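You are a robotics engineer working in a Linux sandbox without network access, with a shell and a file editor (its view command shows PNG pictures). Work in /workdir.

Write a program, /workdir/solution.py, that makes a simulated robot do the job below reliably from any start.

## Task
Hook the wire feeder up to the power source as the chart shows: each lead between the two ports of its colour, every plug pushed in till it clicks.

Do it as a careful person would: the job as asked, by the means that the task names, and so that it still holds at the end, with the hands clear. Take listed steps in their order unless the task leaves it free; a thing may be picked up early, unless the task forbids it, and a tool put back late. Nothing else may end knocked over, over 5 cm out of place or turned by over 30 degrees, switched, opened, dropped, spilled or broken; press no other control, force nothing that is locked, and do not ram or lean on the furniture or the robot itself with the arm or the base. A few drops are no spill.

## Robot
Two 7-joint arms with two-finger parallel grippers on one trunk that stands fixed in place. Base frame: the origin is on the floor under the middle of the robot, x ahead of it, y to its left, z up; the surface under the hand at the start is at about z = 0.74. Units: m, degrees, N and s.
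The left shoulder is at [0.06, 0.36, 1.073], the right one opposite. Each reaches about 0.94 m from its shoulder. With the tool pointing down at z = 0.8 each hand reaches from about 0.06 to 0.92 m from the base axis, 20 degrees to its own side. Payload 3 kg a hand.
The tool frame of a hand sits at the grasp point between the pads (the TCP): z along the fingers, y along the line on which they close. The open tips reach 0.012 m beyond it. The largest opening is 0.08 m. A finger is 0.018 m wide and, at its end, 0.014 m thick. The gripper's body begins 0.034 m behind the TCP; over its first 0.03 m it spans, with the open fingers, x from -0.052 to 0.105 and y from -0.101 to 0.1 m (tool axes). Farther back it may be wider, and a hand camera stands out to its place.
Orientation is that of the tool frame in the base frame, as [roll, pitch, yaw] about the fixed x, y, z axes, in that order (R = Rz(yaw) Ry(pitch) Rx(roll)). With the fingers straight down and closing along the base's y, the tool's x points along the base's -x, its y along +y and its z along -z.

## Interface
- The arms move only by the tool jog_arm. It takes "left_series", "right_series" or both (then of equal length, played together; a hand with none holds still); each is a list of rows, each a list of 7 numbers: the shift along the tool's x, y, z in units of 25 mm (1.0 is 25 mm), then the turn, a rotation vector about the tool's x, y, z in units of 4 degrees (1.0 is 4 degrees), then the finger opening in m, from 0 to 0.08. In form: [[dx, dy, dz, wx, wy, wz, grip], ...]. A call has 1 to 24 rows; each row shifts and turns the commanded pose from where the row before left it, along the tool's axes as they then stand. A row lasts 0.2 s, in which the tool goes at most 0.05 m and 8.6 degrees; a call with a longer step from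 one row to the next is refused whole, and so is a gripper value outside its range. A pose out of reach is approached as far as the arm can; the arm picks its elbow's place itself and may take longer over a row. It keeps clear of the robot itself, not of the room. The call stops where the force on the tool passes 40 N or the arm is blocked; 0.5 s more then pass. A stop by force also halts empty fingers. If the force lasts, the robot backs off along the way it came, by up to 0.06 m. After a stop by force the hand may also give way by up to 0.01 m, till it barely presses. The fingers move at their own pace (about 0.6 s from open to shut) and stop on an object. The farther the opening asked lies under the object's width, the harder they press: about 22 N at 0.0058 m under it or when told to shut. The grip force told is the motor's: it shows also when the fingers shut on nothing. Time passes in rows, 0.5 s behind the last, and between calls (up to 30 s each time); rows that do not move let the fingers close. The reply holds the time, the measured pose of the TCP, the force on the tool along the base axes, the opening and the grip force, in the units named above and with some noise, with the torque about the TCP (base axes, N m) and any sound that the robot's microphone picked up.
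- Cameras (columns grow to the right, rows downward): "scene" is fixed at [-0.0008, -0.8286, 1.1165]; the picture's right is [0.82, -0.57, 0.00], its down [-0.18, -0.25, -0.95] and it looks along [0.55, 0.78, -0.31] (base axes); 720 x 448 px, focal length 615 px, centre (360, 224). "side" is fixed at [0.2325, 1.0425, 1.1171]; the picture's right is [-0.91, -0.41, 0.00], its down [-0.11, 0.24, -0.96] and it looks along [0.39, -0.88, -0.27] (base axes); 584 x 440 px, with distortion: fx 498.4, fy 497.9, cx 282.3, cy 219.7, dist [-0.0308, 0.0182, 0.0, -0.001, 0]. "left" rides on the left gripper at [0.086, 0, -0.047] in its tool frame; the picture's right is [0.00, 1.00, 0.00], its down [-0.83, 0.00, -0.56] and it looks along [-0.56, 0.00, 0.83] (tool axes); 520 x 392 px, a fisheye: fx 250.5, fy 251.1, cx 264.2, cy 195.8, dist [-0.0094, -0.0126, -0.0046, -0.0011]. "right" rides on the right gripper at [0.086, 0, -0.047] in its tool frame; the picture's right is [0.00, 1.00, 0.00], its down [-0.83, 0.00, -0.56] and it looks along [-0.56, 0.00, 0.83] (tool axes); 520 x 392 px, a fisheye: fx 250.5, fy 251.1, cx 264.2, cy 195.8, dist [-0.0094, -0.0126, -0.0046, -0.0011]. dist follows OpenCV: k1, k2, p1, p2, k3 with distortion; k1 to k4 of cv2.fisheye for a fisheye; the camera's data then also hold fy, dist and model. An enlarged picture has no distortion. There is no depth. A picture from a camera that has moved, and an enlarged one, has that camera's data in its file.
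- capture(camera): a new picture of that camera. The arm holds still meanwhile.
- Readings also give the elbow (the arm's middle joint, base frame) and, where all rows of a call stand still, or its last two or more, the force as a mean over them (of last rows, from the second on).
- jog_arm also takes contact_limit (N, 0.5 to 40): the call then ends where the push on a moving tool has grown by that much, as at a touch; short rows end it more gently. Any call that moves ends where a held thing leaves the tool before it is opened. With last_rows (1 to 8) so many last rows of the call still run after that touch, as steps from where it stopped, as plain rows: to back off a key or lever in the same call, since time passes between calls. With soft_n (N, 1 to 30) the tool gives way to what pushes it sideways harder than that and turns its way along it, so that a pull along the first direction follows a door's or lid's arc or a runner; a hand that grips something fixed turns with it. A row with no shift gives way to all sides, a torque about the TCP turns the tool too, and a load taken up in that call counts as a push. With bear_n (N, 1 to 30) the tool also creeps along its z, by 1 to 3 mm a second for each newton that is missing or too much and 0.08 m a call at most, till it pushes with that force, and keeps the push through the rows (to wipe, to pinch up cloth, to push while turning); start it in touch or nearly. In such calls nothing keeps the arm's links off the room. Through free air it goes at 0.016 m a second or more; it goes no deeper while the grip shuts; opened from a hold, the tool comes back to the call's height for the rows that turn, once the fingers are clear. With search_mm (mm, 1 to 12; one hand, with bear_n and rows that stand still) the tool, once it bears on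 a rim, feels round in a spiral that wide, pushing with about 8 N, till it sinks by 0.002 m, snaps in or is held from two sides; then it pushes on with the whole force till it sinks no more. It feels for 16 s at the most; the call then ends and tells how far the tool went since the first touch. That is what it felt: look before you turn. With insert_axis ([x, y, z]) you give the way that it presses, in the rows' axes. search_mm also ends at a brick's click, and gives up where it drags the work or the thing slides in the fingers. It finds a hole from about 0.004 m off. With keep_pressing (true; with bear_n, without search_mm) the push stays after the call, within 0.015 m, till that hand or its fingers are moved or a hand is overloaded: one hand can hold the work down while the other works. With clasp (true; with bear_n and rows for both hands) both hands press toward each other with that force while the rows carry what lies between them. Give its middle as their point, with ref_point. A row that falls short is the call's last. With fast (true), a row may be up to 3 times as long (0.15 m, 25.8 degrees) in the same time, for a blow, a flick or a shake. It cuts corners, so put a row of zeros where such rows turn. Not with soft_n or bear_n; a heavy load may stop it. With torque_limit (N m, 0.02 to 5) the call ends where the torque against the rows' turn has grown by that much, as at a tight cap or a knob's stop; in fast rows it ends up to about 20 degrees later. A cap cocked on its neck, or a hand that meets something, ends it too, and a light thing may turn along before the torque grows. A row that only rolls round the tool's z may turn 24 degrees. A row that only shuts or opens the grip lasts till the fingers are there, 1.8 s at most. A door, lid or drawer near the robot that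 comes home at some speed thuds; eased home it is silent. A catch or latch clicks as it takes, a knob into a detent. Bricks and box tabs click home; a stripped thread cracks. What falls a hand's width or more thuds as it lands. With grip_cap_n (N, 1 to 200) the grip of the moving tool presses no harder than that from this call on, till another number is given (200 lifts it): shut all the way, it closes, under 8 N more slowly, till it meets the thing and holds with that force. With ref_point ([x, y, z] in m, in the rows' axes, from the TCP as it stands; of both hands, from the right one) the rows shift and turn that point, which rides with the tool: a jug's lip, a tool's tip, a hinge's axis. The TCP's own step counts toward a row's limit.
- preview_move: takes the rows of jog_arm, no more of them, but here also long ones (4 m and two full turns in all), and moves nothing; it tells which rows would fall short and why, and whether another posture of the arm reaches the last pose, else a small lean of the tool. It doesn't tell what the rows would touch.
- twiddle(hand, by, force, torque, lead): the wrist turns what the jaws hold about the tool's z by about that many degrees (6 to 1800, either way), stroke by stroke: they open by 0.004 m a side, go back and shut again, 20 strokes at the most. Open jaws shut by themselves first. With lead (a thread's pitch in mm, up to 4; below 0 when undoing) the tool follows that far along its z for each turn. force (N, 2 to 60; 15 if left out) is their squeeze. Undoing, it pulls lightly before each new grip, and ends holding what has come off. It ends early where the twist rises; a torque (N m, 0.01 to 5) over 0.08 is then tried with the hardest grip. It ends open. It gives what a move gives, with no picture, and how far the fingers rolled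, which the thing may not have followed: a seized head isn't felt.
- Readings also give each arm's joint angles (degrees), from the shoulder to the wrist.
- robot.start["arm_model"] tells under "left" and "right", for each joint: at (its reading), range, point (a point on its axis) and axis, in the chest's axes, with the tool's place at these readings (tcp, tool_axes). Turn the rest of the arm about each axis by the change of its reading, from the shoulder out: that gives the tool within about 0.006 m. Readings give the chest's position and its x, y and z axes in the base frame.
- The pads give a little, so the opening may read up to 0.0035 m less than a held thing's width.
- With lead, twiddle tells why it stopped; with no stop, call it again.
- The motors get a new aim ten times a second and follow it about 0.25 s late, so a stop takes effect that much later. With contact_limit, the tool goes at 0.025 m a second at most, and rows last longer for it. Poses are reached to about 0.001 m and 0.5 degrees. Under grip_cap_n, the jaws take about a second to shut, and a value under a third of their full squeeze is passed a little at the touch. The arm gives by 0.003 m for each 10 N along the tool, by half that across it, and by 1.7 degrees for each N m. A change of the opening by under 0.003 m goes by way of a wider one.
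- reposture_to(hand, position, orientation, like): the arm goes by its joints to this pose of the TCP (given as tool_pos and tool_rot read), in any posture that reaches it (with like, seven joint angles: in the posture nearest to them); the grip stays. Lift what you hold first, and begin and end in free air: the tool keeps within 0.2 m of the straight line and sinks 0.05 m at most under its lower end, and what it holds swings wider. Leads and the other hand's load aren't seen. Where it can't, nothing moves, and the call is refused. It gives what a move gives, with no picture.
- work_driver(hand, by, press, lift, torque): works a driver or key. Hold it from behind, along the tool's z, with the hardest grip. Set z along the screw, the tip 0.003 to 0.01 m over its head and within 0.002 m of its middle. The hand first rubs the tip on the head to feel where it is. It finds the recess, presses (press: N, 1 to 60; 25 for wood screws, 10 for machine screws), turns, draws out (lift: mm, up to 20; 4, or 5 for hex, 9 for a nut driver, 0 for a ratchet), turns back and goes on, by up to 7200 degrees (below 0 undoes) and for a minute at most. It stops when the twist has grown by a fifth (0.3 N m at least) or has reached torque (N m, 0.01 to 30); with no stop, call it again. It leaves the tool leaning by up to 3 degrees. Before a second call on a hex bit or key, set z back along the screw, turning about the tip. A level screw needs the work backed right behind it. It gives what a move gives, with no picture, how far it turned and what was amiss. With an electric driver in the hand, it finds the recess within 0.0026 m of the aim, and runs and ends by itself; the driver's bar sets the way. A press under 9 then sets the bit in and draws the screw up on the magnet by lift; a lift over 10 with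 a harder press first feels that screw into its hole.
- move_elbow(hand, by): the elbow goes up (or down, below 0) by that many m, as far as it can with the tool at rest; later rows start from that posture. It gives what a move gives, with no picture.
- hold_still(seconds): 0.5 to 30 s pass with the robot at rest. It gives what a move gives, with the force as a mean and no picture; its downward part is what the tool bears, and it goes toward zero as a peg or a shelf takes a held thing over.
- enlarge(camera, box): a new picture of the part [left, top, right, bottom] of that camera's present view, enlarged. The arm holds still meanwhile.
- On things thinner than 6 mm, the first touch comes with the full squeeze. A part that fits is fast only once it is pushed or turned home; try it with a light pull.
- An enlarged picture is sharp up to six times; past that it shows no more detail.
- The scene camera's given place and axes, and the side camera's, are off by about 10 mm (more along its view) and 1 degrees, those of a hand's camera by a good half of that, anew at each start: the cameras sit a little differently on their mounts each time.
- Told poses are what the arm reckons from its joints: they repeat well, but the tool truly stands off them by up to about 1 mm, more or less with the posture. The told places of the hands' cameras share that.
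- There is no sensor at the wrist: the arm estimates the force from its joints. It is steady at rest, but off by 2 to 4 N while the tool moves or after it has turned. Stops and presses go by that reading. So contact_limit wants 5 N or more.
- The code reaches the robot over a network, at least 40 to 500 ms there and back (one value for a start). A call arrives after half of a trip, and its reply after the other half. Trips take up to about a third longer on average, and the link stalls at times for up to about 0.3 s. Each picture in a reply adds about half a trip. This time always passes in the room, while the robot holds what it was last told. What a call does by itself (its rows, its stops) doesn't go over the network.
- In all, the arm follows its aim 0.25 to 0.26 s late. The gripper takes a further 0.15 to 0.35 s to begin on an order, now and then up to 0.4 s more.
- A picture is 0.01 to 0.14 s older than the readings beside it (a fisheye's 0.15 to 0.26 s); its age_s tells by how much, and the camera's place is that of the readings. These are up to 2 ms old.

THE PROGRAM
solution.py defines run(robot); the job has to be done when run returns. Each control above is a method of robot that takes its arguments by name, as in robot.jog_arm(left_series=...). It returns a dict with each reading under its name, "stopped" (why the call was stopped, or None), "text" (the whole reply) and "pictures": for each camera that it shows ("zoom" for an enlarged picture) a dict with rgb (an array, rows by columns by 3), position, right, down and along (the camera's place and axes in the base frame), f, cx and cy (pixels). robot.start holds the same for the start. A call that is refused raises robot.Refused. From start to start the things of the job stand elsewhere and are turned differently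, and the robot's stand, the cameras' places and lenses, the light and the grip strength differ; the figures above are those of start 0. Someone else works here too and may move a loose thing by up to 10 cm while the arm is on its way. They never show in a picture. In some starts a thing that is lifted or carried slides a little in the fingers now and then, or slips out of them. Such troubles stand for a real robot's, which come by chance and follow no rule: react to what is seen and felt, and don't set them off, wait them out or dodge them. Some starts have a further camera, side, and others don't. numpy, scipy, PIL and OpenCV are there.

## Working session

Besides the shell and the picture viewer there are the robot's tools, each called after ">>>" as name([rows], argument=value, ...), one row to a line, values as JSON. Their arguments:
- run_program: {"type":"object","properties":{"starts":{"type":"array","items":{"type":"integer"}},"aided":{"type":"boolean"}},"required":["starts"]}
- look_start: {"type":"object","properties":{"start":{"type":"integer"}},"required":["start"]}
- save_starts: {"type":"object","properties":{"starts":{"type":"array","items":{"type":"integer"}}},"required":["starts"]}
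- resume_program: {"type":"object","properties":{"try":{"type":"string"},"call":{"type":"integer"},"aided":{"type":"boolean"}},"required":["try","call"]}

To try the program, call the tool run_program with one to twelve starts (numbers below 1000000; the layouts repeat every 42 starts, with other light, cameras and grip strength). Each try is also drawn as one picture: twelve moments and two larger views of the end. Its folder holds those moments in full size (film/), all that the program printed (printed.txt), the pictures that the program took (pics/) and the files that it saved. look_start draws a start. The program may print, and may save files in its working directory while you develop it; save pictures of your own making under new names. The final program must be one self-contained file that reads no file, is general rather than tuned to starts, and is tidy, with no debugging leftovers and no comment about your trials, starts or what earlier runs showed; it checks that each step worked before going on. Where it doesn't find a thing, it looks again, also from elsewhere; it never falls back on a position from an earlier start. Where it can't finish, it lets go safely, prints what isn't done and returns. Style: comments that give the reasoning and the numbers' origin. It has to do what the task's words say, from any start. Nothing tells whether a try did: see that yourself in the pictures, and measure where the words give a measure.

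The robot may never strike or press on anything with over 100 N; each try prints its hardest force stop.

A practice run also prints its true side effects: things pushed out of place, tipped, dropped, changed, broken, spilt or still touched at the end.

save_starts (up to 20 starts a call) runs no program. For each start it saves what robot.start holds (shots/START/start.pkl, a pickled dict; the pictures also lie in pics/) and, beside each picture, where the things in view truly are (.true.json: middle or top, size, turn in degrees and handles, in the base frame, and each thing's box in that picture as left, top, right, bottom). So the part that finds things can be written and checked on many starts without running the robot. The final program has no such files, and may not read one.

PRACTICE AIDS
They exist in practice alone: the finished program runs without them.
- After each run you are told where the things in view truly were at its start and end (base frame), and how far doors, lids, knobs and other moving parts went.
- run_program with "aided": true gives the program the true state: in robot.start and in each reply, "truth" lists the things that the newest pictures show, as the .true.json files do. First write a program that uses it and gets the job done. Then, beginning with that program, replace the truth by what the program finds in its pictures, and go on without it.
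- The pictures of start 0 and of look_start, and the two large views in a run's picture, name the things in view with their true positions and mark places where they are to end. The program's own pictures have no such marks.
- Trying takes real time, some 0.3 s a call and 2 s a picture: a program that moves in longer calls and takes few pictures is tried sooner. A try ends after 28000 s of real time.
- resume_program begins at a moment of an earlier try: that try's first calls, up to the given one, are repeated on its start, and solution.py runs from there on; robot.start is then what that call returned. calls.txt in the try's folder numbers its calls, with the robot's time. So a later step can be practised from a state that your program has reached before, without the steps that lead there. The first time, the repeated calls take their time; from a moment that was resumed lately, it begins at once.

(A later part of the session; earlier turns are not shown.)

```bash
cd /workdir; ls runs/019_start36/pics | tail -30; tail -30 runs/019_start36/calls.txt
```

```text
818_right.json
818_right.png
820_left.json
820_left.png
821_right.json
821_right.png
825_zoom.json
825_zoom.png
827_zoom.json
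827_zoom.png
834_zoom.json
834_zoom.png
835_zoom.json
835_zoom.png
852_left.json
852_left.png
853_right.json
853_right.png
857_zoom.json
857_zoom.png
859_zoom.json
859_zoom.png
866_zoom.json
866_zoom.png
867_zoom.json
867_zoom.png
883_zoom.json
883_zoom.png
885_zoom.json
885_zoom.png
796 1322.7 s enlarge
797 1324.5 s jog_arm
798 1324.6 s enlarge
799 1326.8 s jog_arm
800 1331.5 s jog_arm
801 1332.7 s jog_arm
802 1336.7 s jog_arm
803 1337.9 s jog_arm
804 1341.2 s jog_arm
805 1341.3 s enlarge
806 1341.6 s enlarge
807 1343.3 s jog_arm
808 1344.5 s jog_arm
809 1345.4 s jog_arm
810 1346.2 s jog_arm
811 1347.1 s jog_arm
812 1347.9 s jog_arm
813 1348.8 s jog_arm
814 1349.6 s jog_arm
815 1350.5 s jog_arm
816 1351.3 s jog_arm
817 1352.2 s jog_arm
818 1353.0 s jog_arm
819 1354.2 s jog_arm
820 1355.8 s jog_arm
821 1359.5 s jog_arm
822 1359.6 s enlarge
823 1363.2 s jog_arm
824 1363.3 s enlarge
825 1366.7 s jog_arm
```

```bash
cd /workdir; sed -n 420,850p solution.py
```

```text
        ridge = np.where(site.room(point) > 0, ridge, -1)
        score = score[parent] + ridge - 1.5 * bend - 4 * np.abs(point[:, 2] - floor)
        prizes = [np.zeros(len(point))]  # for arriving nowhere, then at each end still within reach
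        for value, end in ends:
            short = np.maximum(np.linalg.norm(point - end.at(shape.rear - step), axis=1) - left * step, 0)
            prizes.append(12 * value - (short / 0.012) ** 2 - (left == 0) * 5 * (1 - way @ end.axis))
        order = np.argsort(-score - np.max(prizes, axis=0))[:1500]
        # One path to a cell keeps rivals alive past crossings and hidden stretches.
        cell = np.rint(np.column_stack([point / [0.004, 0.004, 0.008], yaw / 0.25])[order])
        keep = order[np.sort(np.unique(cell @ [1, 1e3, 1e6, 1e9], return_index=True)[1])[:120]]
        paths = np.concatenate([paths[parent[keep]], point[keep, None]], 1)
        score, shown, yaw, pitch = score[keep], shown[parent[keep]] + ridge[keep], yaw[keep], pitch[keep]
    onward = heading(np.degrees(yaw[0]))
    hidden = Plug(first.colour, paths[0, -1] + (step - shape.rear) * onward + 0.005 * UP, onward)
    value, last = [(0.0, hidden), *ends][np.argmax(prizes, axis=0)[keep[0]]]
    return shown[0] / LINKS, np.vstack([paths[0], last.at(shape.rear)]), (value, last)


# `line` runs from the tip of the left machine's plug to the tip of the right machine's.
Lead = namedtuple("Lead", "line score")


def find_lead(sights, colour, seated, site):
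    """The lead of this colour, whose ends listed in `seated` are in their ports, or None."""
    ends = [(9.0, site.home(colour, end)) for end in seated]  # so high that a trace always makes for them
    starts, leads = ends[:1], []
    if len(seated) < 2:
        ends += find_plugs(sights, colour, site)
        starts = ends[:3] + hanging_plugs(sights, colour, site)
    for value, first in starts:
        share, cable, (other, last) = trace(sights, first, [e for e in ends if e[1] is not first], site)
        line = np.vstack([first.at([first.shape.tip, 0]), cable, last.at([0, last.shape.tip])])
        if seated:
            from_left = (first is ends[0][1]) == (seated[0] == 0)
        else:  # the left plug goes to the left machine, as crossing the ends would kink the lead
            from_left = first.centre[1] > last.centre[1]
        leads.append(Lead(line if from_left else line[::-1], 0.65 * share + 0.35 * min(value, other, 1.0)))
        if leads[-1].score > SURE:
            break
    return max(leads, key=lambda lead: lead.score, default=None)


def count_under(sights, leads):
    """{(a, b): how often lead a passes under lead b}, by the paint that shows at each crossing."""
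    under = Counter()
    for a, b in combinations(leads, 2):
        for i, j in np.argwhere(crossings(leads[a].line, leads[b].line)):
            sight = max(sights, key=lambda sight: sight.weight(leads[a].line[i]))
            near = [sight.project(ndimage.zoom(leads[c].line[max(k - 2, 0):k + 4], (12, 1), order=1))
                    for c, k in ((a, i), (b, j))]
            pixel = near[0][np.linalg.norm(near[0][:, None] - near[1], axis=-1).min(1).argmin()]
            patch = pixel + np.array([[0, 0], [1, 0], [-1, 0], [0, 1], [0, -1]])
            under[tuple(sorted((a, b), key=lambda c: sample_pixels(sight.paint[c], patch).sum()))] += 1
    return under


# ---------------------------------------------------------------- exact poses

def frame_toward(centre, axis, eye):
    """Rows: the plug's axis, across it, and square to it toward the eye."""
    across = unit(np.cross(eye - centre, axis))
    return np.stack([axis, across, np.cross(axis, across)], -2)


def profile(s):
    return [(s.rear - 0.005, s.rear, s.lead_radius, s.lead_radius),
            (s.rear, s.neck, s.lead_radius + 0.0008, 0.83 * s.radius),
            (s.neck, s.collar, s.radius, s.radius),
            (s.collar, s.shoulder, 0.97 * s.radius, 0.97 * s.radius),
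            (s.shoulder, s.tip - 0.001, s.pin_radius, s.pin_radius)]


def outline(plug, eye):
    """Points and tangents, in `frame_toward`, of the plug's edges that the eye can see."""
    eye = frame_toward(plug.centre, plug.axis, eye) @ (eye - plug.centre)
    parts = profile(plug.shape)
    points, tangents = [], []
    for a, b, r, q in parts:
        grazing = (r + (q - r) / (b - a) * (eye[0] - a)) / eye[2]
        for side in (-1, 1) if abs(grazing) < 1 else ():
            out = np.array([0, side * np.sqrt(1 - grazing ** 2), grazing])
            line = np.linspace([a, 0, 0] + r * out, [b, 0, 0] + q * out, 2 * int((b - a) / 0.002) + 1)[1::2]
            points += list(line)
            tangents += [unit(line[-1] - line[0])] * len(line)
    for station, r in [part[::2] for part in parts[1:3]] + [part[1::2] for part in parts[2:]]:
        for angle in np.arange(0, 2 * np.pi, 0.0015 / r):
            points.append([station, r * np.sin(angle), r * np.cos(angle)])
            tangents.append([0, np.cos(angle), -np.sin(angle)])
    points = np.array(points)
    rays = points + np.linspace(0.001, 0.05, 50)[:, None, None] * unit(eye - points)
    radius = np.interp(rays[..., 0], np.ravel([p[:2] for p in parts]), np.ravel([p[2:] for p in parts]), right=0)
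    visible = (np.hypot(rays[..., 1], rays[..., 2]) > radius - 0.0002).all(0)
    return points[visible], np.array(tangents)[visible]


def fit_plug(sights, guess, spread):
    """(score, plug): the pose near `guess` whose outline lies on edges and holds the plug's paint.
    `spread` is the doubt along the plug, across it and upward (m), and in yaw and pitch."""
    ways = np.array([heading(guess.yaw), heading(guess.yaw + 90), UP])
    s, random = guess.shape, np.random.default_rng(0)
    body = np.array([[t, u * s.radius, 0.5 * s.radius] for u in (-0.7, 0, 0.7)
                     for t in np.linspace(s.neck + 0.001, s.collar - 0.003, 5)] + [[s.rear + 0.003, 0, 0]])

    def poses(x):
        x = x * spread
        return guess.centre + x[..., :3] @ ways, direction(guess.yaw + x[..., 3], guess.pitch + x[..., 4])

    def match(sight, x, blur):
        plug, (centres, axes) = Plug(guess.colour, *poses(x.mean(0))), poses(x)
        points, tangents = outline(plug, sight.position)
        frame = frame_toward(plug.centre, plug.axis, sight.position)
        along = np.diff(sight.project(plug.centre + np.array([points, points + 1e-4 * tangents]) @ frame), axis=0)[0]
        size = np.linalg.norm(along, axis=1)
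        image, sigma = sight.blurred(blur * size.max() / 1e-4)
        frames = frame_toward(centres, axes, sight.position)
        pixels = sight.project(centres[:, None] + points @ frames)
        offset = sigma * unit(along)[:, ::-1] * [1, -1]
        step = np.linalg.norm((sample_pixels(image, pixels + offset) - sample_pixels(image, pixels - offset))
                              * np.float32([1, 2, 2]), axis=-1)
        paint = sight.sample(sight.paint[guess.colour], centres[:, None] + body @ frames).mean(1)
        return 0.8 * (step / (step + 0.15)) @ size / size.sum() + 0.2 * paint

    def rate(x, blur):
        return np.mean([match(sight, x, blur) for sight in sights], axis=0) - 0.002 * (x * x).sum(1)

    # Cross-entropy search, coarse to fine, from the best few of a wide scatter.
    scatter = random.normal(size=(1500, 5))
    found = []
    for mean in scatter[np.argsort(-rate(scatter, 0.0008))[:5]]:
        covariance = np.eye(5) * 0.25 ** 2
        for blur in np.repeat([0.0008, 0.0004, 0.0002], 3):
            x = random.multivariate_normal(mean, covariance, 160)
            scores = rate(x, blur)
            best = x[np.argsort(-scores)[:20]]
            covariance = (best - mean).T @ (best - mean) / len(best) + 0.15 * covariance
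            mean = best.mean(0)
        found.append((float(scores.max()), Plug(guess.colour, *poses(mean))))
    return max(found, key=lambda pair: pair[0])


def ring_scores(view, centres, yaw):
    """How much of a port's white outline shows round each of these centres, from 0 to 1.
    Unlike `measure_ring`, this makes do with the parts that plugs and fingers leave in view."""
    pixel = np.linalg.norm(centres.reshape(-1, 3).mean(0) - view.position) / view.focal[0]
    radii = RING_RADIUS - 0.0007 + np.array([0, -1, 1]) * (0.0012 + pixel)  # the line is 1.4 mm wide
    image = cv2.GaussianBlur(log_grey(view), (0, 0), 0.0003 / pixel)
    ring, inner, outer = (view.sample(image, centres[..., None, :] + radius * spokes(yaw, 48)) for radius in radii)
    ridge = np.tanh(np.maximum(ring - inner, 0) / 0.2) * np.tanh(np.maximum(ring - outer, 0) / 0.5)
    return (ridge * (np.minimum(inner, outer) > 2)).mean(-1)


def register(view, panel, ways, reach):
    """(score, shift): the shift of a panel along two ways, up to `reach`, that lays its outlines
    on their picture. The score is the sum over the five."""
    shift = np.zeros(3)
    for span in (np.linspace(-1, 1, 25), np.linspace(-1, 1, 11) / 12):
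        shifts = shift + reach * np.stack(np.meshgrid(span, span), -1).reshape(-1, 2) @ ways
        scores = ring_scores(view, port_centres(panel) + shifts[:, None], panel[3]).sum(1)
        shift = shifts[scores.argmax()]
    return float(scores.max()), shift


def search_panel(sight, panel, colours):
    """(score, panel): where this panel is now, if its machine has been moved by up to 0.12 m."""
    step = 0.0015
    grid = panel[:3] + step * np.moveaxis(np.mgrid[-80:81, -146:147, 0:1][..., 0], 0, -1)
    rows = rows_of_five(ring_scores(sight, grid, panel[3]), step)
    _, cell, yaw = max((row.sum(0).max(), row.sum(0).argmax(), yaw) for yaw, row in rows)
    # The outlines repeat, so the colours have to tell which of them is the middle one.
    middle = max(port_centres(np.append(grid.reshape(-1, 3)[cell], yaw)), key=lambda middle: sum(
        sight.sample(sight.paint[colour], centre + BAND_RADIUS * spokes(yaw, 16)).mean()
        for colour, centre in zip(colours, port_centres(np.append(middle, yaw)))))
    score, shift = register(sight, np.append(middle, yaw), LEVEL, 0.004)
    return score, np.append(middle + shift, yaw)


# ---------------------------------------------------------------- the bench and the machines

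PANEL_SEEN = 0.45  # `register` gives 0.6 to 2 for a panel in view, and mostly under 0.3 for none


def port_colours(sightings, panel, mounts):
    """The colours of a panel's five ports, from the band inside each outline."""
    band = BAND_RADIUS * spokes(panel[3], 16)
    samples = [[] for _ in COLOURS]
    for hand, picture, _, k, _ in sightings:
        view, centre = View(picture, mounts[hand]), port_centres(panel)[k]
        paint, plate = np.log(np.median(view.sample(view.rgb, centre + [band, 1.45 * band]), axis=1) + 8)
        samples[k].append((paint - plate) @ TO_RATIOS)
    if not all(samples):
        return None
    found = np.array([np.median(sample, axis=0) for sample in samples])
    known = np.array([PAINTS[colour][0] for colour in COLOURS])
    return [COLOURS[c] for c in linear_sum_assignment(((found[:, None] - known) ** 2).sum(-1))[1]]


class Site:
    """The two panels from left to right, with their ports' colours, and the free room on the bench."""

    def __init__(self, panels, colours):
        self.panels, self.colours = panels, colours
        self.mid = (panels[0][:3] + panels[1][:3]) / 2
        self.bench = self.mid[2] - PORT_HEIGHT
        self.cells = self.grid(0.005, (-0.5, 0.3), 0.85, 0.0)
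        self.edge, self.standing = None, np.zeros(self.cells.shape[:2], bool)
        self.map_machines()

    def port(self, colour, end):
        return port_centres(self.panels[end])[self.colours[end].index(colour)]

    def home(self, colour, end):
        """The plug as it sits when pushed right in."""
        inward = heading(self.panels[end][3])
        return Plug(colour, self.port(colour, end) - SHAPES[colour].shoulder * inward, inward)

    def grid(self, step, ahead, wide, height):
        xs, ys = self.mid[0] + np.arange(*ahead, step), self.mid[1] + np.arange(-wide, wide, step)
        return np.stack(np.broadcast_arrays(xs[:, None], ys[None], self.bench + height), -1)

    def map_bench(self, sights):
        """Find the bench's near edge and what stands beside the machines, such as the chart."""
        free = ndimage.median_filter(seen(sights, "bench", self.cells), 3) > 0.7
        ahead, aside = np.moveaxis(self.cells - self.mid, -1, 0)[:2]
        rows = ndimage.minimum_filter1d(free[:, np.abs(aside[0]) < 0.45].mean(1), 5, origin=-2)
        self.edge = self.cells[np.argmax(rows > 0.45), 0, 0]
        broad = ndimage.binary_opening(ndimage.uniform_filter(1.0 * free, 5) < 0.6, np.ones((11, 11)))
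        self.standing = broad & (ahead > -0.07) & (np.abs(aside) > 0.3)
        self.map_machines()

    def map_machines(self):
        blocked = self.standing.copy()
        for panel in self.panels:
            off = self.cells - panel[:3]
            blocked |= (off @ heading(panel[3]) > 0) & (np.abs(off @ heading(panel[3] + 90)) < MACHINE_WIDTH / 2)
        self.distance = 0.005 * (ndimage.distance_transform_edt(~blocked) - 0.5)

    def room(self, points):
        """Level distance to the nearest thing that stands on the bench."""
        cells = np.moveaxis(points[..., :2] - self.cells[0, 0, :2], -1, 0) / 0.005
        return ndimage.map_coordinates(self.distance, cells, order=1, mode="nearest")

    def follow_panel(self, panel, sight):
        """The machines stand loose, so keep track of a panel in a sight of it. Whether it is seen."""
        score, shift = register(sight, panel, LEVEL, 0.012)
        if score > PANEL_SEEN and np.linalg.norm(shift) > 0.003:
            panel[:3] += shift
            self.map_machines()
        elif score > PANEL_SEEN:  # so little is the arm's error
            sight.position = sight.position - shift
        return score > PANEL_SEEN

    def drawn_back(self, start, goals):
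        """The point behind `start` from which a raised hand can swing across to each goal."""
        x = np.minimum(start[0], np.maximum(goals[..., :1], self.mid[0] - 0.1))
        return start + (x - start[0]) * [1, 0, 0]


# ---------------------------------------------------------------- planning
#
# A lead that is plugged in arches over the bench in front of the ports, where the other plugs
# lie, and a plug dragged through other leads heaps them up. So the leads are connected one at a
# time from the middle outward, and those that wait are first fanned out to the sides.
# Costs are rough odds of trouble: from 1 on, a move is expected to fail.

REACH = (0.33, 0.775)  # level, from the shoulder, with the fingers straight down on the bench
LEANT_REACH = 0.25     # how near a leant hand gets
WRIST = (-150, 108)    # yaw of a hand toward its own side
APART = 0.07           # with its plugs less far apart sideways, a lead crosses itself
SLACK = 0.35           # up to this span a lead pulls on neither plug
TAUT = 0.42            # pulled wider than this, a lead drags its other plug along
WIDEST = 0.65          # the bench ends 0.74 m to either side of the machines
GRIP_STATION = -0.008  # far enough back for the fingers to clear the panel
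GRIP_RISE = 0.006      # of the TCP over a plug's axis; the tips then stay over a cable beside it
SHIFT_COST = 0.6       # of a move that connects nothing
TUG_COST = 0.75        # the same by the cable, which is less well seen and leads the plug loosely
# The underside of the gripper's body: ahead of the TCP and to its left.
BODY = np.array([*product((-0.028, 0.028), np.linspace(-0.1, 0.1, 11)),
                 *product((-0.014, 0, 0.014), (-0.102, 0.102)), (0.05, 0), (-0.105, 0)])

# Grip the lead at `point` of its line, counted from that end (1 is the plug's middle), with the
# hand turned by `flip`. Put it down at `target`, turned by `turn`; with no target, plug it in.
Move = namedtuple("Move", "colour end hand point flip target turn")


def from_shoulder(hand, points):
    return (points[..., :3] - [0.06, 0.36 * SIDE[hand], 0]) * [1, 1, 0]


def span(hand, points):
    return np.linalg.norm(from_shoulder(hand, points), axis=-1)


def out_of_reach(hand, places, yaws, nearest):
    """By how far (m) these grips are out of the hand's reach; a degree counts as 2 mm."""
    spans, yaws = span(hand, places), SIDE[hand] * yaws
    across = over(-SIDE[hand] * places[..., 1], 0.09 + 0.5 * places[..., 0], 1)  # there it meets the other upper arm
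    return np.abs(spans - np.clip(spans, nearest, REACH[1])) + 0.002 * np.abs(yaws - np.clip(yaws, *WRIST)) + across


def ramp(value, width):
    """A step from 0 to 1 at a value of 0, blurred by `width` to either side."""
    return np.clip(0.5 + value / (2 * width), 0, 1)


def over(value, limit, scale):
    """A cost that grows by 1 for each `scale` by which the value passes its limit."""
    return np.maximum(value - limit, 0) / scale


def around(points, yaws, offsets):
    """The offsets (ahead, left) from each of the points, turned by its yaw."""
    return points[..., None, :] + offsets @ np.stack([heading(yaws), heading(yaws + 90)], -2)


class End:
    """A lead as seen from one of its ends: `line` runs from this plug's tip over its middle and its
    rear along the cable, in pieces of 0.03 m, to the other plug's tip."""

    def __init__(self, colour, end, lead):
        self.colour, self.end, self.outward = colour, end, 1 - 2 * end
        self.line = lead.line[[0, 1, *range(2, LINKS + 3, 2), -2, -1]][::self.outward]
        self.radii = np.full(len(self.line) - 1, SHAPES[colour].lead_radius)
        self.radii[[0, 1, -2, -1]] = SHAPES[colour].radius

    def yaw(self, point):
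        return yaw_of(self.line[point - 1] - self.line[point + 1])


class Plan:
    """The next move, from how the leads lie now. `under` holds the (lower, upper) pairs of those
    that cross, `seated` the (colour, end) of the plugs that are in."""

    def __init__(self, site, leads, under, seated, surcharge):
        self.site, self.under, self.seated, self.surcharge = site, under, seated, surcharge
        self.ends = {(colour, end): End(colour, end, lead) for colour, lead in leads.items() for end in (0, 1)}
        self.loose = {colour: [self.ends[colour, end] for end in (0, 1) if (colour, end) not in seated]
                      for colour in leads}

    def aside(self, points):
        """How far to the left of the machines' middle."""
        return points[..., 1] - self.site.mid[1]

    def next_lead(self):
        """The lead to connect next (one with a plug in already, else the one nearest the middle),
        and the order from left to right in which it and the waiting leads lie."""
        middles = {colour: np.mean([self.aside(end.line[1]) for end in ends])
                   for colour, ends in self.loose.items() if ends}
        due = min(middles, key=lambda colour: (len(self.loose[colour]), abs(middles[colour])))
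        order = sorted(middles, key=middles.get, reverse=True)
        return due, [colour for colour in order if colour == due or len(self.loose[colour]) == 2]

    # ------------------------------------------------------------ what a move would meet

    def crowding(self, end, point, places, yaws, doubt):
        """The cost of what stands in the way of a hand that grips this point of a lead at each of
        the places, which are known to within `doubt`. A machine or a plug blocks the hand; a cable
        gives way, the less the higher it arches."""
        grips = places + GRIP_STATION * heading(yaws) + (GRIP_RISE if point == 1 else 0.011) * UP
        room = self.site.room(around(grips[:, None], yaws[:, None] + [0, -15, 15], BODY)).min(-1)
        cost = 3 * ramp(0.005 - room.max(1), doubt) + 0.2 * ramp(0.005 - room[:, 0], doubt)
        fingers = np.outer([-1, 1], [0, end.radii[point] + 0.012])
        hand = np.concatenate([around(grips, yaws, fingers) - 0.012 * UP, around(grips, yaws, BODY) + 0.034 * UP], 1)
        for other in self.ends.values():
            if other is not end:
                line = other.line[:10 if other.colour != end.colour else 7]
                radii = other.radii[:len(line) - 1]
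                depth = (line[1:, 2] + line[:-1, 2]) / 2 + radii - hand[..., 2:]
                harm = np.clip(depth / np.where(radii > 0.005, 0.008, 0.03), 0, 1.5)
                cost += (ramp(0.009 + radii - distances(hand, line), doubt) * harm).max((1, 2))
        return cost

    def covering(self, end, points):
        """The cost of leads that lie over these points of this one, and would be carried along."""
        return sum(ramp(0.012 - distances(points, other.line[:10]).min(), 0.003) for other in self.ends.values()
                   if other.colour != end.colour and (end.colour, other.colour) in self.under)

    def landing(self, end, places, yaws):
        """The cost of this plug coming to lie at each of the places, to be picked up from there.
        Inside the loop of a connected lead it is fenced in."""
        site = self.site
        ways_out = np.stack([places, places - [0.4, 0, 0]], 1)
        fenced = sum(crossings(ways_out, self.ends[colour, 0].line).any((1, 2))
                     for colour, ends in self.loose.items() if not ends)
        return (self.crowding(end, 1, places, yaws, 0.015) + 0.3 * fenced + over(site.edge + 0.05, places[:, 0], 0.03)
                + over(np.abs(self.aside(places)), WIDEST, 0.03))

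    def cheapest(self, end, point, targets, turns, costs, plugs_in=False):
        """(cost, move): the best hand and target for a grip on this point, given the targets' own costs."""
        place, yaw = end.line[point], end.yaw(point)
        flip = 180 if abs(yaw) > WRIST[1] and not plugs_in else 0
        turns = np.clip(wrap(turns), -70, 70) if flip else turns
        wrist, nearest = wrap(yaw + flip), REACH[0] if plugs_in else LEANT_REACH

        def strain(hand):
            beyond = out_of_reach(hand, place, wrist, nearest) + out_of_reach(hand, targets, wrist + turns, nearest)
            spans = span(hand, targets)
            return 100 * beyond + over(REACH[0], spans, 0.4) + 0.05 * (span(hand, place) + spans)

        costs = np.array([costs + strain(hand) for hand in HANDS])
        h, k = np.unravel_index(costs.argmin(), costs.shape)
        move = Move(end.colour, end.end, HANDS[h], point, flip, None if plugs_in else targets[k], turns[k])
        grip = self.crowding(end, point, place[None], np.array([wrist]), 0.004)[0]
        grip += over(self.site.edge - 0.01, place[0], 0.02)
        return costs[h, k] + grip + self.covering(end, end.line[point - 1:point + 1]) + self.surcharge(move), move

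    # ------------------------------------------------------------ the kinds of move

    def plug_in(self, end):
        """(cost, move) for taking this plug to its port."""
        home, cost = self.site.home(end.colour, end.end), 0.0
        if len(self.loose[end.colour]) == 2:  # the other plug must stay where it lies, and on its own side
            chord = home.centre - end.line[-2]
            apart = end.outward * chord[1]
            cost = over(np.linalg.norm(chord), SLACK, 0.03) + over(APART, apart, 0.04) + 0.5 * abs(apart - 0.2)
        return self.cheapest(end, 1, home.at(GRIP_STATION)[None], np.array([home.yaw - end.yaw(1)]), cost, True)

    def shift(self, end, spots, costs):
        """(cost, move) for putting this plug down on one of these spots, which have costs of their own."""
        spots = spots + end.radii[0] * UP
        chords = spots - end.line[-2]
        lengths = np.linalg.norm(chords, axis=1)
        # By itself a lead lies in a U, whose ends splay out as they are drawn apart.
        yaws = wrap(yaw_of(chords) + end.outward * (np.interp(lengths, [0.12, TAUT], [0, 55]) - 90))
        costs = costs + SHIFT_COST + self.landing(end, spots, yaws) + over(APART, end.outward * chords[:, 1], 0.03)
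        if len(self.loose[end.colour]) == 1:  # a pull of 9 N would unseat the other plug
            costs += over(lengths, SLACK - 0.02, 0.02)
        else:
            dragged = spots - chords * np.minimum(TAUT / lengths, 1)[:, None]
            follows = self.landing(self.ends[end.colour, 1 - end.end], dragged, 0.7 * yaw_of(-chords))
            costs += over(lengths, TAUT, 0.5) + ramp(lengths - TAUT, 0.02) * follows
        return self.cheapest(end, 1, spots, yaws - end.yaw(1), costs)
```

```bash
cd /workdir; sed -n 850,1180p solution.py
```

```text
        return self.cheapest(end, 1, spots, yaws - end.yaw(1), costs)

    def bring_near(self, end, least):
        """(cost, move) for putting this plug, at least so far from where it lies, where it can wait
        while the other one is plugged in, and from where a hand can take it to its port."""
        site = self.site
        spots = site.grid(0.015, (-0.33, -0.08), 0.5, 0.0).reshape(-1, 3)
        port, chords = site.home(end.colour, end.end).at(GRIP_STATION), spots - site.port(end.colour, 1 - end.end)
        onward = np.min([out_of_reach(hand, port, 0, 0) + over(np.abs(span(hand, spots) - np.mean(REACH)), 0.2, 1)
                         for hand in HANDS], axis=0)
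        waiting = over(np.linalg.norm(chords, axis=1), SLACK, 0.03) + over(0.1, end.outward * chords[:, 1], 0.04)
        ways = np.linalg.norm(spots - end.line[1], axis=1)
        return self.shift(end, spots, 30 * onward + waiting + 0.5 * ways + over(least, ways, 0.03))

    def tugs(self, end, side):
        """(cost, move) pairs for pulling a plug that can't be gripped out by its cable, rather toward
        this side. A cable can't push, so it goes forward only if the plug points to the robot."""
        steps = np.array(list(product(np.arange(-0.22, 0.18, 0.03), np.arange(-0.12, 0.13, 0.03), [0])))
        for point in range(3, 9):
            pulling = unit(steps) @ unit(end.line[point] - end.line[1]) > 0.3
            pulls = steps[(np.linalg.norm(steps, axis=1) > 0.05) & (pulling | (steps[:, 0] < 0))]
            targets, length = end.line[point] + pulls, 0.031 * (point - 1)
            targets[:, 2] = self.site.bench + end.radii[point]
            trail = unit(end.line[1] - pulls / 2 - targets) * [1, 1, 0]  # where the plug then lies
            plugs = targets + length * trail
            costs = TUG_COST + 0.03 * point + np.linalg.norm(pulls, axis=1) - 0.8 * side * pulls[:, 1]
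            costs += over(0.05, np.linalg.norm(plugs - end.line[1], axis=1), 0.02)
            costs += over(self.site.edge, targets[:, 0], 0.02)
            costs += self.crowding(end, point, targets, yaw_of(trail), 0.015)
            costs += self.landing(end, plugs + 0.006 * UP, yaw_of(trail))
            slack = 0.8 * (LEAD_LENGTH - length) - np.linalg.norm(targets - end.line[-2], axis=1)
            if len(self.loose[end.colour]) == 1:
                costs += over(0, slack, 0.01)
            else:
                costs += over(0, slack, 0.2) + over(APART, end.outward * (plugs - end.line[-2])[:, 1], 0.08)
            yield self.cheapest(end, point, targets, wrap(yaw_of(trail) - end.yaw(point)), costs)

    def fan_out(self, due, waiting, side):
        """The moves to choose from for the outermost plug on this side that still lies too far in.
        `waiting` are the leads there, from the inside out."""
        def out(end):
            return side * self.aside(end.line[1])

        row = [sorted(self.loose[colour], key=out) for colour in [due, *waiting]]
        for inner, outer in zip(row, row[1:]):
            # Lifted over a lead that lies on it, a lead would hook round that one: keep their order.
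            if (outer[0].colour, inner[-1].colour) in self.under and out(outer[0]) < out(inner[-1]):
                inner[-1], outer[0] = outer[0], inner[-1]
        row = [end for ends in row for end in ends if end.colour != due or len(self.loose[due]) == 2]
        ports = [*self.seated, (due, 0), (due, 1)]
        taken = last = max(side * self.aside(self.site.port(*port)) for port in ports)
        while row and row[0].colour == due:
            last = max(last, out(row.pop(0)))
        found = None
        # Each plug's slot leaves room for the fingers: 0.1 m from its own lead's other plug, 0.075 from another's.
        for before, end in zip([None, *row], row):
            if out(end) < min(max(taken + 0.05, last), WIDEST - 0.03):
                found, taken = end, last + (0.1 if before and before.colour == end.colour else 0.075)
            last = max(taken, out(end))
        if found is None:
            return []
        # Best 0.14 m before the machines, where the hand clears them, and not close under a shoulder.
        backs = np.arange(0.24, 0.055, -0.01)
        spots = self.site.mid + [[-back, side * min(taken, WIDEST), -PORT_HEIGHT] for back in backs]
        costs = 2 * np.abs(backs - 0.14) + sum(over(0.39, span(hand, spots), 0.1) for hand in HANDS)
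        return [self.shift(found, spots, costs - costs.min()), *self.tugs(found, side)]

    def next_move(self, due, order):
        """The next move toward connecting the lead `due`; `order` is as from `next_lead`."""
        k, moves = order.index(due), []
        for side, waiting in ((1, order[:k][::-1]), (-1, order[k + 1:])):
            moves += self.fan_out(due, [colour for colour in waiting if colour in self.loose], side)
        moves = [pair for pair in moves if pair[0] < 3]  # what won't budge has to stay
        for end in [] if moves else self.loose[due]:
            awkward = self.cheapest(end, 1, end.line[1:2], np.zeros(1), 0.0, True)[0] > 0.5
            # Merely turned on the spot, a plug springs back to how it lay.
            near = self.bring_near(end, 0.09 if awkward or abs(end.yaw(1)) > WRIST[1] else 0.0)
            moves += [self.plug_in(end), *(self.tugs(end, 0) if awkward else [])]
            if np.linalg.norm(near[1].target - end.line[1]) > 0.03:
                moves.append(near)
        return min(moves, key=lambda pair: pair[0])[1]


# ---------------------------------------------------------------- arms

def pose_at(position, yaw=0.0, lean=0.0, roll=0.0):
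    return np.array([*position, yaw, lean, roll], float)


def at_height(pose, z):
    return pose + pose_at((z - pose[2]) * UP)


class Arms:
    """Moves the hands through poses (x, y, z, yaw, lean, roll). jog_arm's rows are relative
    to the commanded pose, so that is tracked here as `aim`."""

    def __init__(self, robot):
        self.robot, self.reading, self.sounds = robot, dict(robot.start), Counter()
        self.aim = {hand: np.zeros(6) for hand in HANDS}
        self.aim = {hand: self.measured(hand) for hand in HANDS}
        self.opening = dict.fromkeys(HANDS, 0.08)

    def call(self, control, **arguments):
        reply = getattr(self.robot, control)(**arguments)
        self.reading.update(reply)
        self.sounds.update(sound for sound in ("snap", "pop") if sound in str(reply.get("heard")))
        return reply

    def measured(self, hand):
        axes = Rotation.from_euler("xyz", self.reading[hand + "_tool_rot"], degrees=True).as_matrix()
        yaw, pitch, roll = Rotation.from_matrix(axes @ hand_axes()).as_euler("ZYX", degrees=True)
        yaw = self.aim[hand][3] + wrap(yaw - self.aim[hand][3])
        return pose_at(self.reading[hand + "_tool_pos"], yaw, -pitch, roll)

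    def gap(self, hand):
        return self.reading[hand + "_finger_gap"]

    def force(self, hand):
        return np.array(self.reading[hand + "_contact_force"], float)

    def rows(self, hand, path):
        """jog_arm's rows along these poses, in its units of 25 mm and 4 degrees."""
        rows = []
        for start, end in zip(path, path[1:]):
            axes = hand_axes(*start[3:])
            turn = Rotation.from_matrix(axes.T @ hand_axes(*end[3:])).as_rotvec(degrees=True)
            rows.append(np.round([*(end - start)[:3] @ axes / 0.025, *turn / 4, self.opening[hand]], 5).tolist())
        return rows

    def divide(self, goals, step, turn):
        """Poses by hand and row, so that the hands arrive at their goals together."""
        path = [np.array([self.aim[hand] for hand in goals])]
        for poses in zip(*goals.values()):
            change = poses - path[-1]
            count = max(*np.linalg.norm(change[:, :3], axis=1) / step, *np.abs(change[:, 3:]).sum(1) / turn)
            path += list(np.linspace(path[-1], poses, int(np.ceil(count)) + 1)[1:])
        return dict(zip(goals, map(list, zip(*path))))

    def reaches(self, hand, *poses):
        """Whether the arm can go through these poses from where it is."""
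        rows = self.rows(hand, self.divide({hand: poses}, 0.3, 45)[hand])
        return "fall short" not in self.call("preview_move", **{hand + "_series": rows})["text"]

    def move_hands(self, goals, step=0.045, settle=0, pressing=False, **options):
        """Take each hand in `goals` through its list of poses, then hold still for `settle` rows.
        True unless a call was stopped. A call takes 24 rows of up to 0.05 m and 8.6 degrees."""
        paths = {hand: path + path[-1:] * settle for hand, path in self.divide(goals, step, 8).items()}
        stopped = False
        for first in range(0, max(map(len, paths.values())) - 1, 24):
            series = {hand + "_series": self.rows(hand, path[first:first + 25]) for hand, path in paths.items()}
            stopped = stopped or self.call("jog_arm", **series, **options)["stopped"]
        for hand, path in paths.items():  # only a hand that presses stays short of its aim
            self.aim[hand] = path[-1] if pressing and not stopped else self.measured(hand)
        return not stopped

    def unwind(self, hand, pose):
        """Row by row the joints drift against each other toward their ends. Go to this pose,
        which must be in free air, with the elbow upright and the wrist straight again."""
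        turn = Rotation.from_matrix(hand_axes(*pose[3:])).as_euler("xyz", degrees=True)
        try:
            self.call("reposture_to", hand=hand, position=pose[:3].tolist(), orientation=turn.tolist(),
                      like=[0, 10, 0, 130, 0, 60, 0])
        except self.robot.Refused:
            return
        self.aim[hand] = self.measured(hand)

    def wound_up(self, hand):
        """Whether the upper arm or the forearm has rolled far from its middle."""
        joints = self.reading[hand + "_joint angles"]
        return abs(joints[2]) > 35 or abs(joints[4]) > 90

    def is_at(self, hand, pose):
        return np.all(np.abs(self.measured(hand) - pose) < np.repeat([0.01, 5], 3))

    def move(self, hand, *poses, **options):
        return self.move_hands({hand: poses}, **options)

    def grip(self, hand, opening):
        self.opening[hand] = opening
        self.move(hand, settle=1)


# ---------------------------------------------------------------- the job

LEAN = 5.0            # lifts the front of the gripper's body over the machines' low front step
CARRY_HEIGHT = 0.095  # over the bench: a held plug passes above the seated ones
STAND_OFF = 0.028     # of a plug's tip from its port while it is measured
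PLAY = 0.010          # of the open fingers round a plug; more would touch the next port's plug
GENTLY = dict(step=0.003, contact_limit=8)  # a stop comes 0.25 s late, which is 4 mm at this pace

# Yaw, lean and roll of a hand, and how far it is before and over the middle port.
CALIBRATION_VIEWS = ((30, 10, 25, 0.13, 0.11), (0, -15, 0, 0.12, 0.14), (-30, 10, -25, 0.13, 0.11),
                     (0, 8, 0, 0.08, 0.06), (0, 25, 0, 0.11, 0.12))
# How far the hands are before and to either side of the machines' middle, and their lean.
SURVEY_STATIONS = ((0.135, 0.16, -25), (0.16, 0.4, -20), (0.22, 0.26, -10))

# How a move ends: it is done, the arm can't make it, the hand gets no grip, or the thing doesn't arrive.
DONE, OUT_OF_REACH, MISSED, LOST = range(4)


class GiveUp(Exception):
    pass


class Job:
    def __init__(self, robot):
        self.arms = Arms(robot)
        self.mounts = {hand: np.zeros(6) for hand in HANDS}
        self.cameras = {}     # by hand: a picture and the pose at which it was taken
        self.bench_logs = {}  # by hand
        self.site = None
        self.front = None     # x of the machines' fronts
        self.seated = set()   # (colour, end) of the plugs that have clicked in
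        self.history = []     # (move, how it ended)

    # ------------------------------------------------------------ looking

    def capture(self, hand):
        picture = self.arms.call("capture", camera=hand)["pictures"][hand]
        self.cameras[hand] = picture, self.arms.measured(hand)
        return picture

    def look(self, hand, point=None, pixels=None):
        """A sight from this hand: all of its view, or so many pixels round a point, enlarged."""
        pose = self.arms.measured(hand)
        if point is None:
            picture = self.capture(hand)
        else:
            picture, then = self.cameras[hand]
            point = then[:3] + hand_axes(*then[3:]) @ ((point - pose[:3]) @ hand_axes(*pose[3:]))
            corner = np.clip(View(picture, self.mounts[hand]).project(point) - pixels / 2,
                             0, np.array(picture["rgb"].shape[1::-1]) - pixels).astype(int)
            box = [*corner.tolist(), *(corner + pixels).tolist()]
            picture = self.arms.call("enlarge", camera=hand, box=box)["pictures"]["zoom"]
        sight = Sight(picture, self.mounts[hand], pose, self.arms.gap(hand), self.site, self.bench_logs.get(hand))
        self.bench_logs.setdefault(hand, sight.bench_logs)
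        return sight

    def travel(self, poses, settle=3):
        """Move raised hands to these poses, round the machines' front corners. Whether they got there."""
        arms, limit = self.arms, np.append(self.front - 0.03, np.full(5, np.inf))
        arms.move_hands({hand: [np.minimum(arms.aim[hand], limit), np.minimum(pose, limit), pose]
                         for hand, pose in poses.items()}, settle=settle)
        for hand, pose in poses.items():
            in_the_open = pose[2] > BENCH_Z + 0.2 and pose[0] < self.front - 0.1
            if in_the_open and (arms.wound_up(hand) or not arms.is_at(hand, pose)):
                arms.unwind(hand, pose)
                arms.move(hand, pose, settle=2)
        return all(arms.is_at(hand, pose) for hand, pose in poses.items())

    def go(self, hand, pose, *later, settle=3):
        """Move one hand while the other gets out of its way, and of its way to the `later` poses."""
        other, poses = OTHER[hand], {hand: pose}
        aside = max(SIDE[other] * p[1] + 0.34 for p in (pose, *later))  # room for two wrists, turned any way
        if SIDE[other] * self.arms.aim[other][1] < aside or self.arms.aim[other][2] < BENCH_Z + 0.2:
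            poses[other] = pose_at([max(self.front - 0.17, 0.4), SIDE[other] * max(aside + 0.06, 0.2), BENCH_Z + 0.22])
        return self.travel(poses, settle)

    def find_machines(self):
        """Rough panels from left to right, and the pictures that show them."""
        found = []
        for x, y, lean in ((0.4, -0.05, 10), (0.36, 0.1, 20), (0.36, -0.2, 20)):
            poses = {hand: pose_at([x, y + 0.22 * SIDE[hand], 1.0], lean=lean) for hand in HANDS}
            # The hands may start over the machines, so they come back before they come down.
            self.arms.move_hands({hand: [at_height(pose, max(self.arms.aim[hand][2], 1.0)), pose]
                                  for hand, pose in poses.items()}, settle=3)
            shots = [(hand, self.capture(hand)) for hand in HANDS]
            found += [pair for hand, picture in shots for pair in find_panels(View(picture, self.mounts[hand]))]
            panels = [panel for score, panel in sorted(found, key=lambda pair: -pair[0]) if score > 0.5]
            for panel in panels[1:]:
                if abs(panel[1] - panels[0][1]) > 0.9 * MACHINE_WIDTH:
                    return sorted([panels[0], panel], key=lambda p: -p[1]), shots
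        raise GiveUp("the two machines' ports were not found")

    def calibrate(self):
        """The cameras' told poses are 6 mm off and a bore forgives 1.5 mm. Pictures of the ports
        from well-spread hand orientations give both the ports' places and the cameras' errors."""
        for _ in range(3):
            panels, shots = self.find_machines()
            self.front = (panels[0][0] + panels[1][0]) / 2
            for hand, panel in zip(HANDS, panels):
                for yaw, lean, roll, back, up in CALIBRATION_VIEWS:
                    yaw += panel[3]
                    self.go(hand, pose_at(panel[:3] - back * heading(yaw) + up * UP, yaw, lean, roll))
                    shots.append((hand, self.capture(hand)))
            panels, mounts, sightings = adjust(shots, panels, self.mounts)
            colours = [port_colours([s for s in sightings if s[2] == m], panels[m], mounts) for m in (0, 1)]
            if all(colours) and len(sightings) >= 30:  # of some 60 that are in view
                self.site, self.mounts = Site(panels, colours), mounts
                return
        raise GiveUp("the ports could not be measured")

    def find_again(self, end):
        """Look from afar for a panel that is no longer where it was."""
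        hand, panel = HANDS[end], self.site.panels[end]
        self.go(hand, pose_at([max(self.front - 0.22, 0.36), panel[1], BENCH_Z + 0.24], lean=10))
        sight = self.look(hand)
        score, found = search_panel(sight, panel, self.site.colours[end])
        if score > PANEL_SEEN and np.abs(port_centres(found) - port_centres(panel)).max() > 0.006:
            panel[:] = found
            self.front = self.site.mid[0] = min(self.front, panel[0] + 0.025)
            self.site.map_machines()

    def look_down(self, back, aside, lean):
        """A sight from each hand, high over the bench."""
        x, y, z = self.site.mid[0] - back, self.site.mid[1], self.site.bench + 0.22
        self.arms.opening = dict.fromkeys(HANDS, 0.08)
        self.travel({hand: pose_at([x, y + SIDE[hand] * aside, z], lean=lean) for hand in HANDS})
        return [self.look(hand) for hand in HANDS]

    def survey(self):
        """The leads by colour, and the (lower, upper) pairs of those that cross."""
        site, sights, leads = self.site, [], {}
        for count, station in enumerate(SURVEY_STATIONS):
            sights += self.look_down(*station)
            for end in () if count else (0, 1):
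                if not site.follow_panel(site.panels[end], sights[end]):
                    self.find_again(end)
            if site.edge is None:  # mapping the bench takes the wider second view too
                if not count:
                    continue
                site.map_bench(sights)
            for colour in COLOURS:
                ends = [end for end in (0, 1) if (colour, end) in self.seated]
                leads[colour] = find_lead(sights, colour, ends, site)
            # From the first station, a plug more than 0.45 m out is seen too much aslant.
            if all(lead and lead.score > SURE and (count or np.abs(lead.line[:, 1] - site.mid[1]).max() < 0.45)
                   for colour, lead in leads.items() if self.loose(colour)):
                break
        leads = {colour: lead for colour, lead in leads.items() if lead}
```

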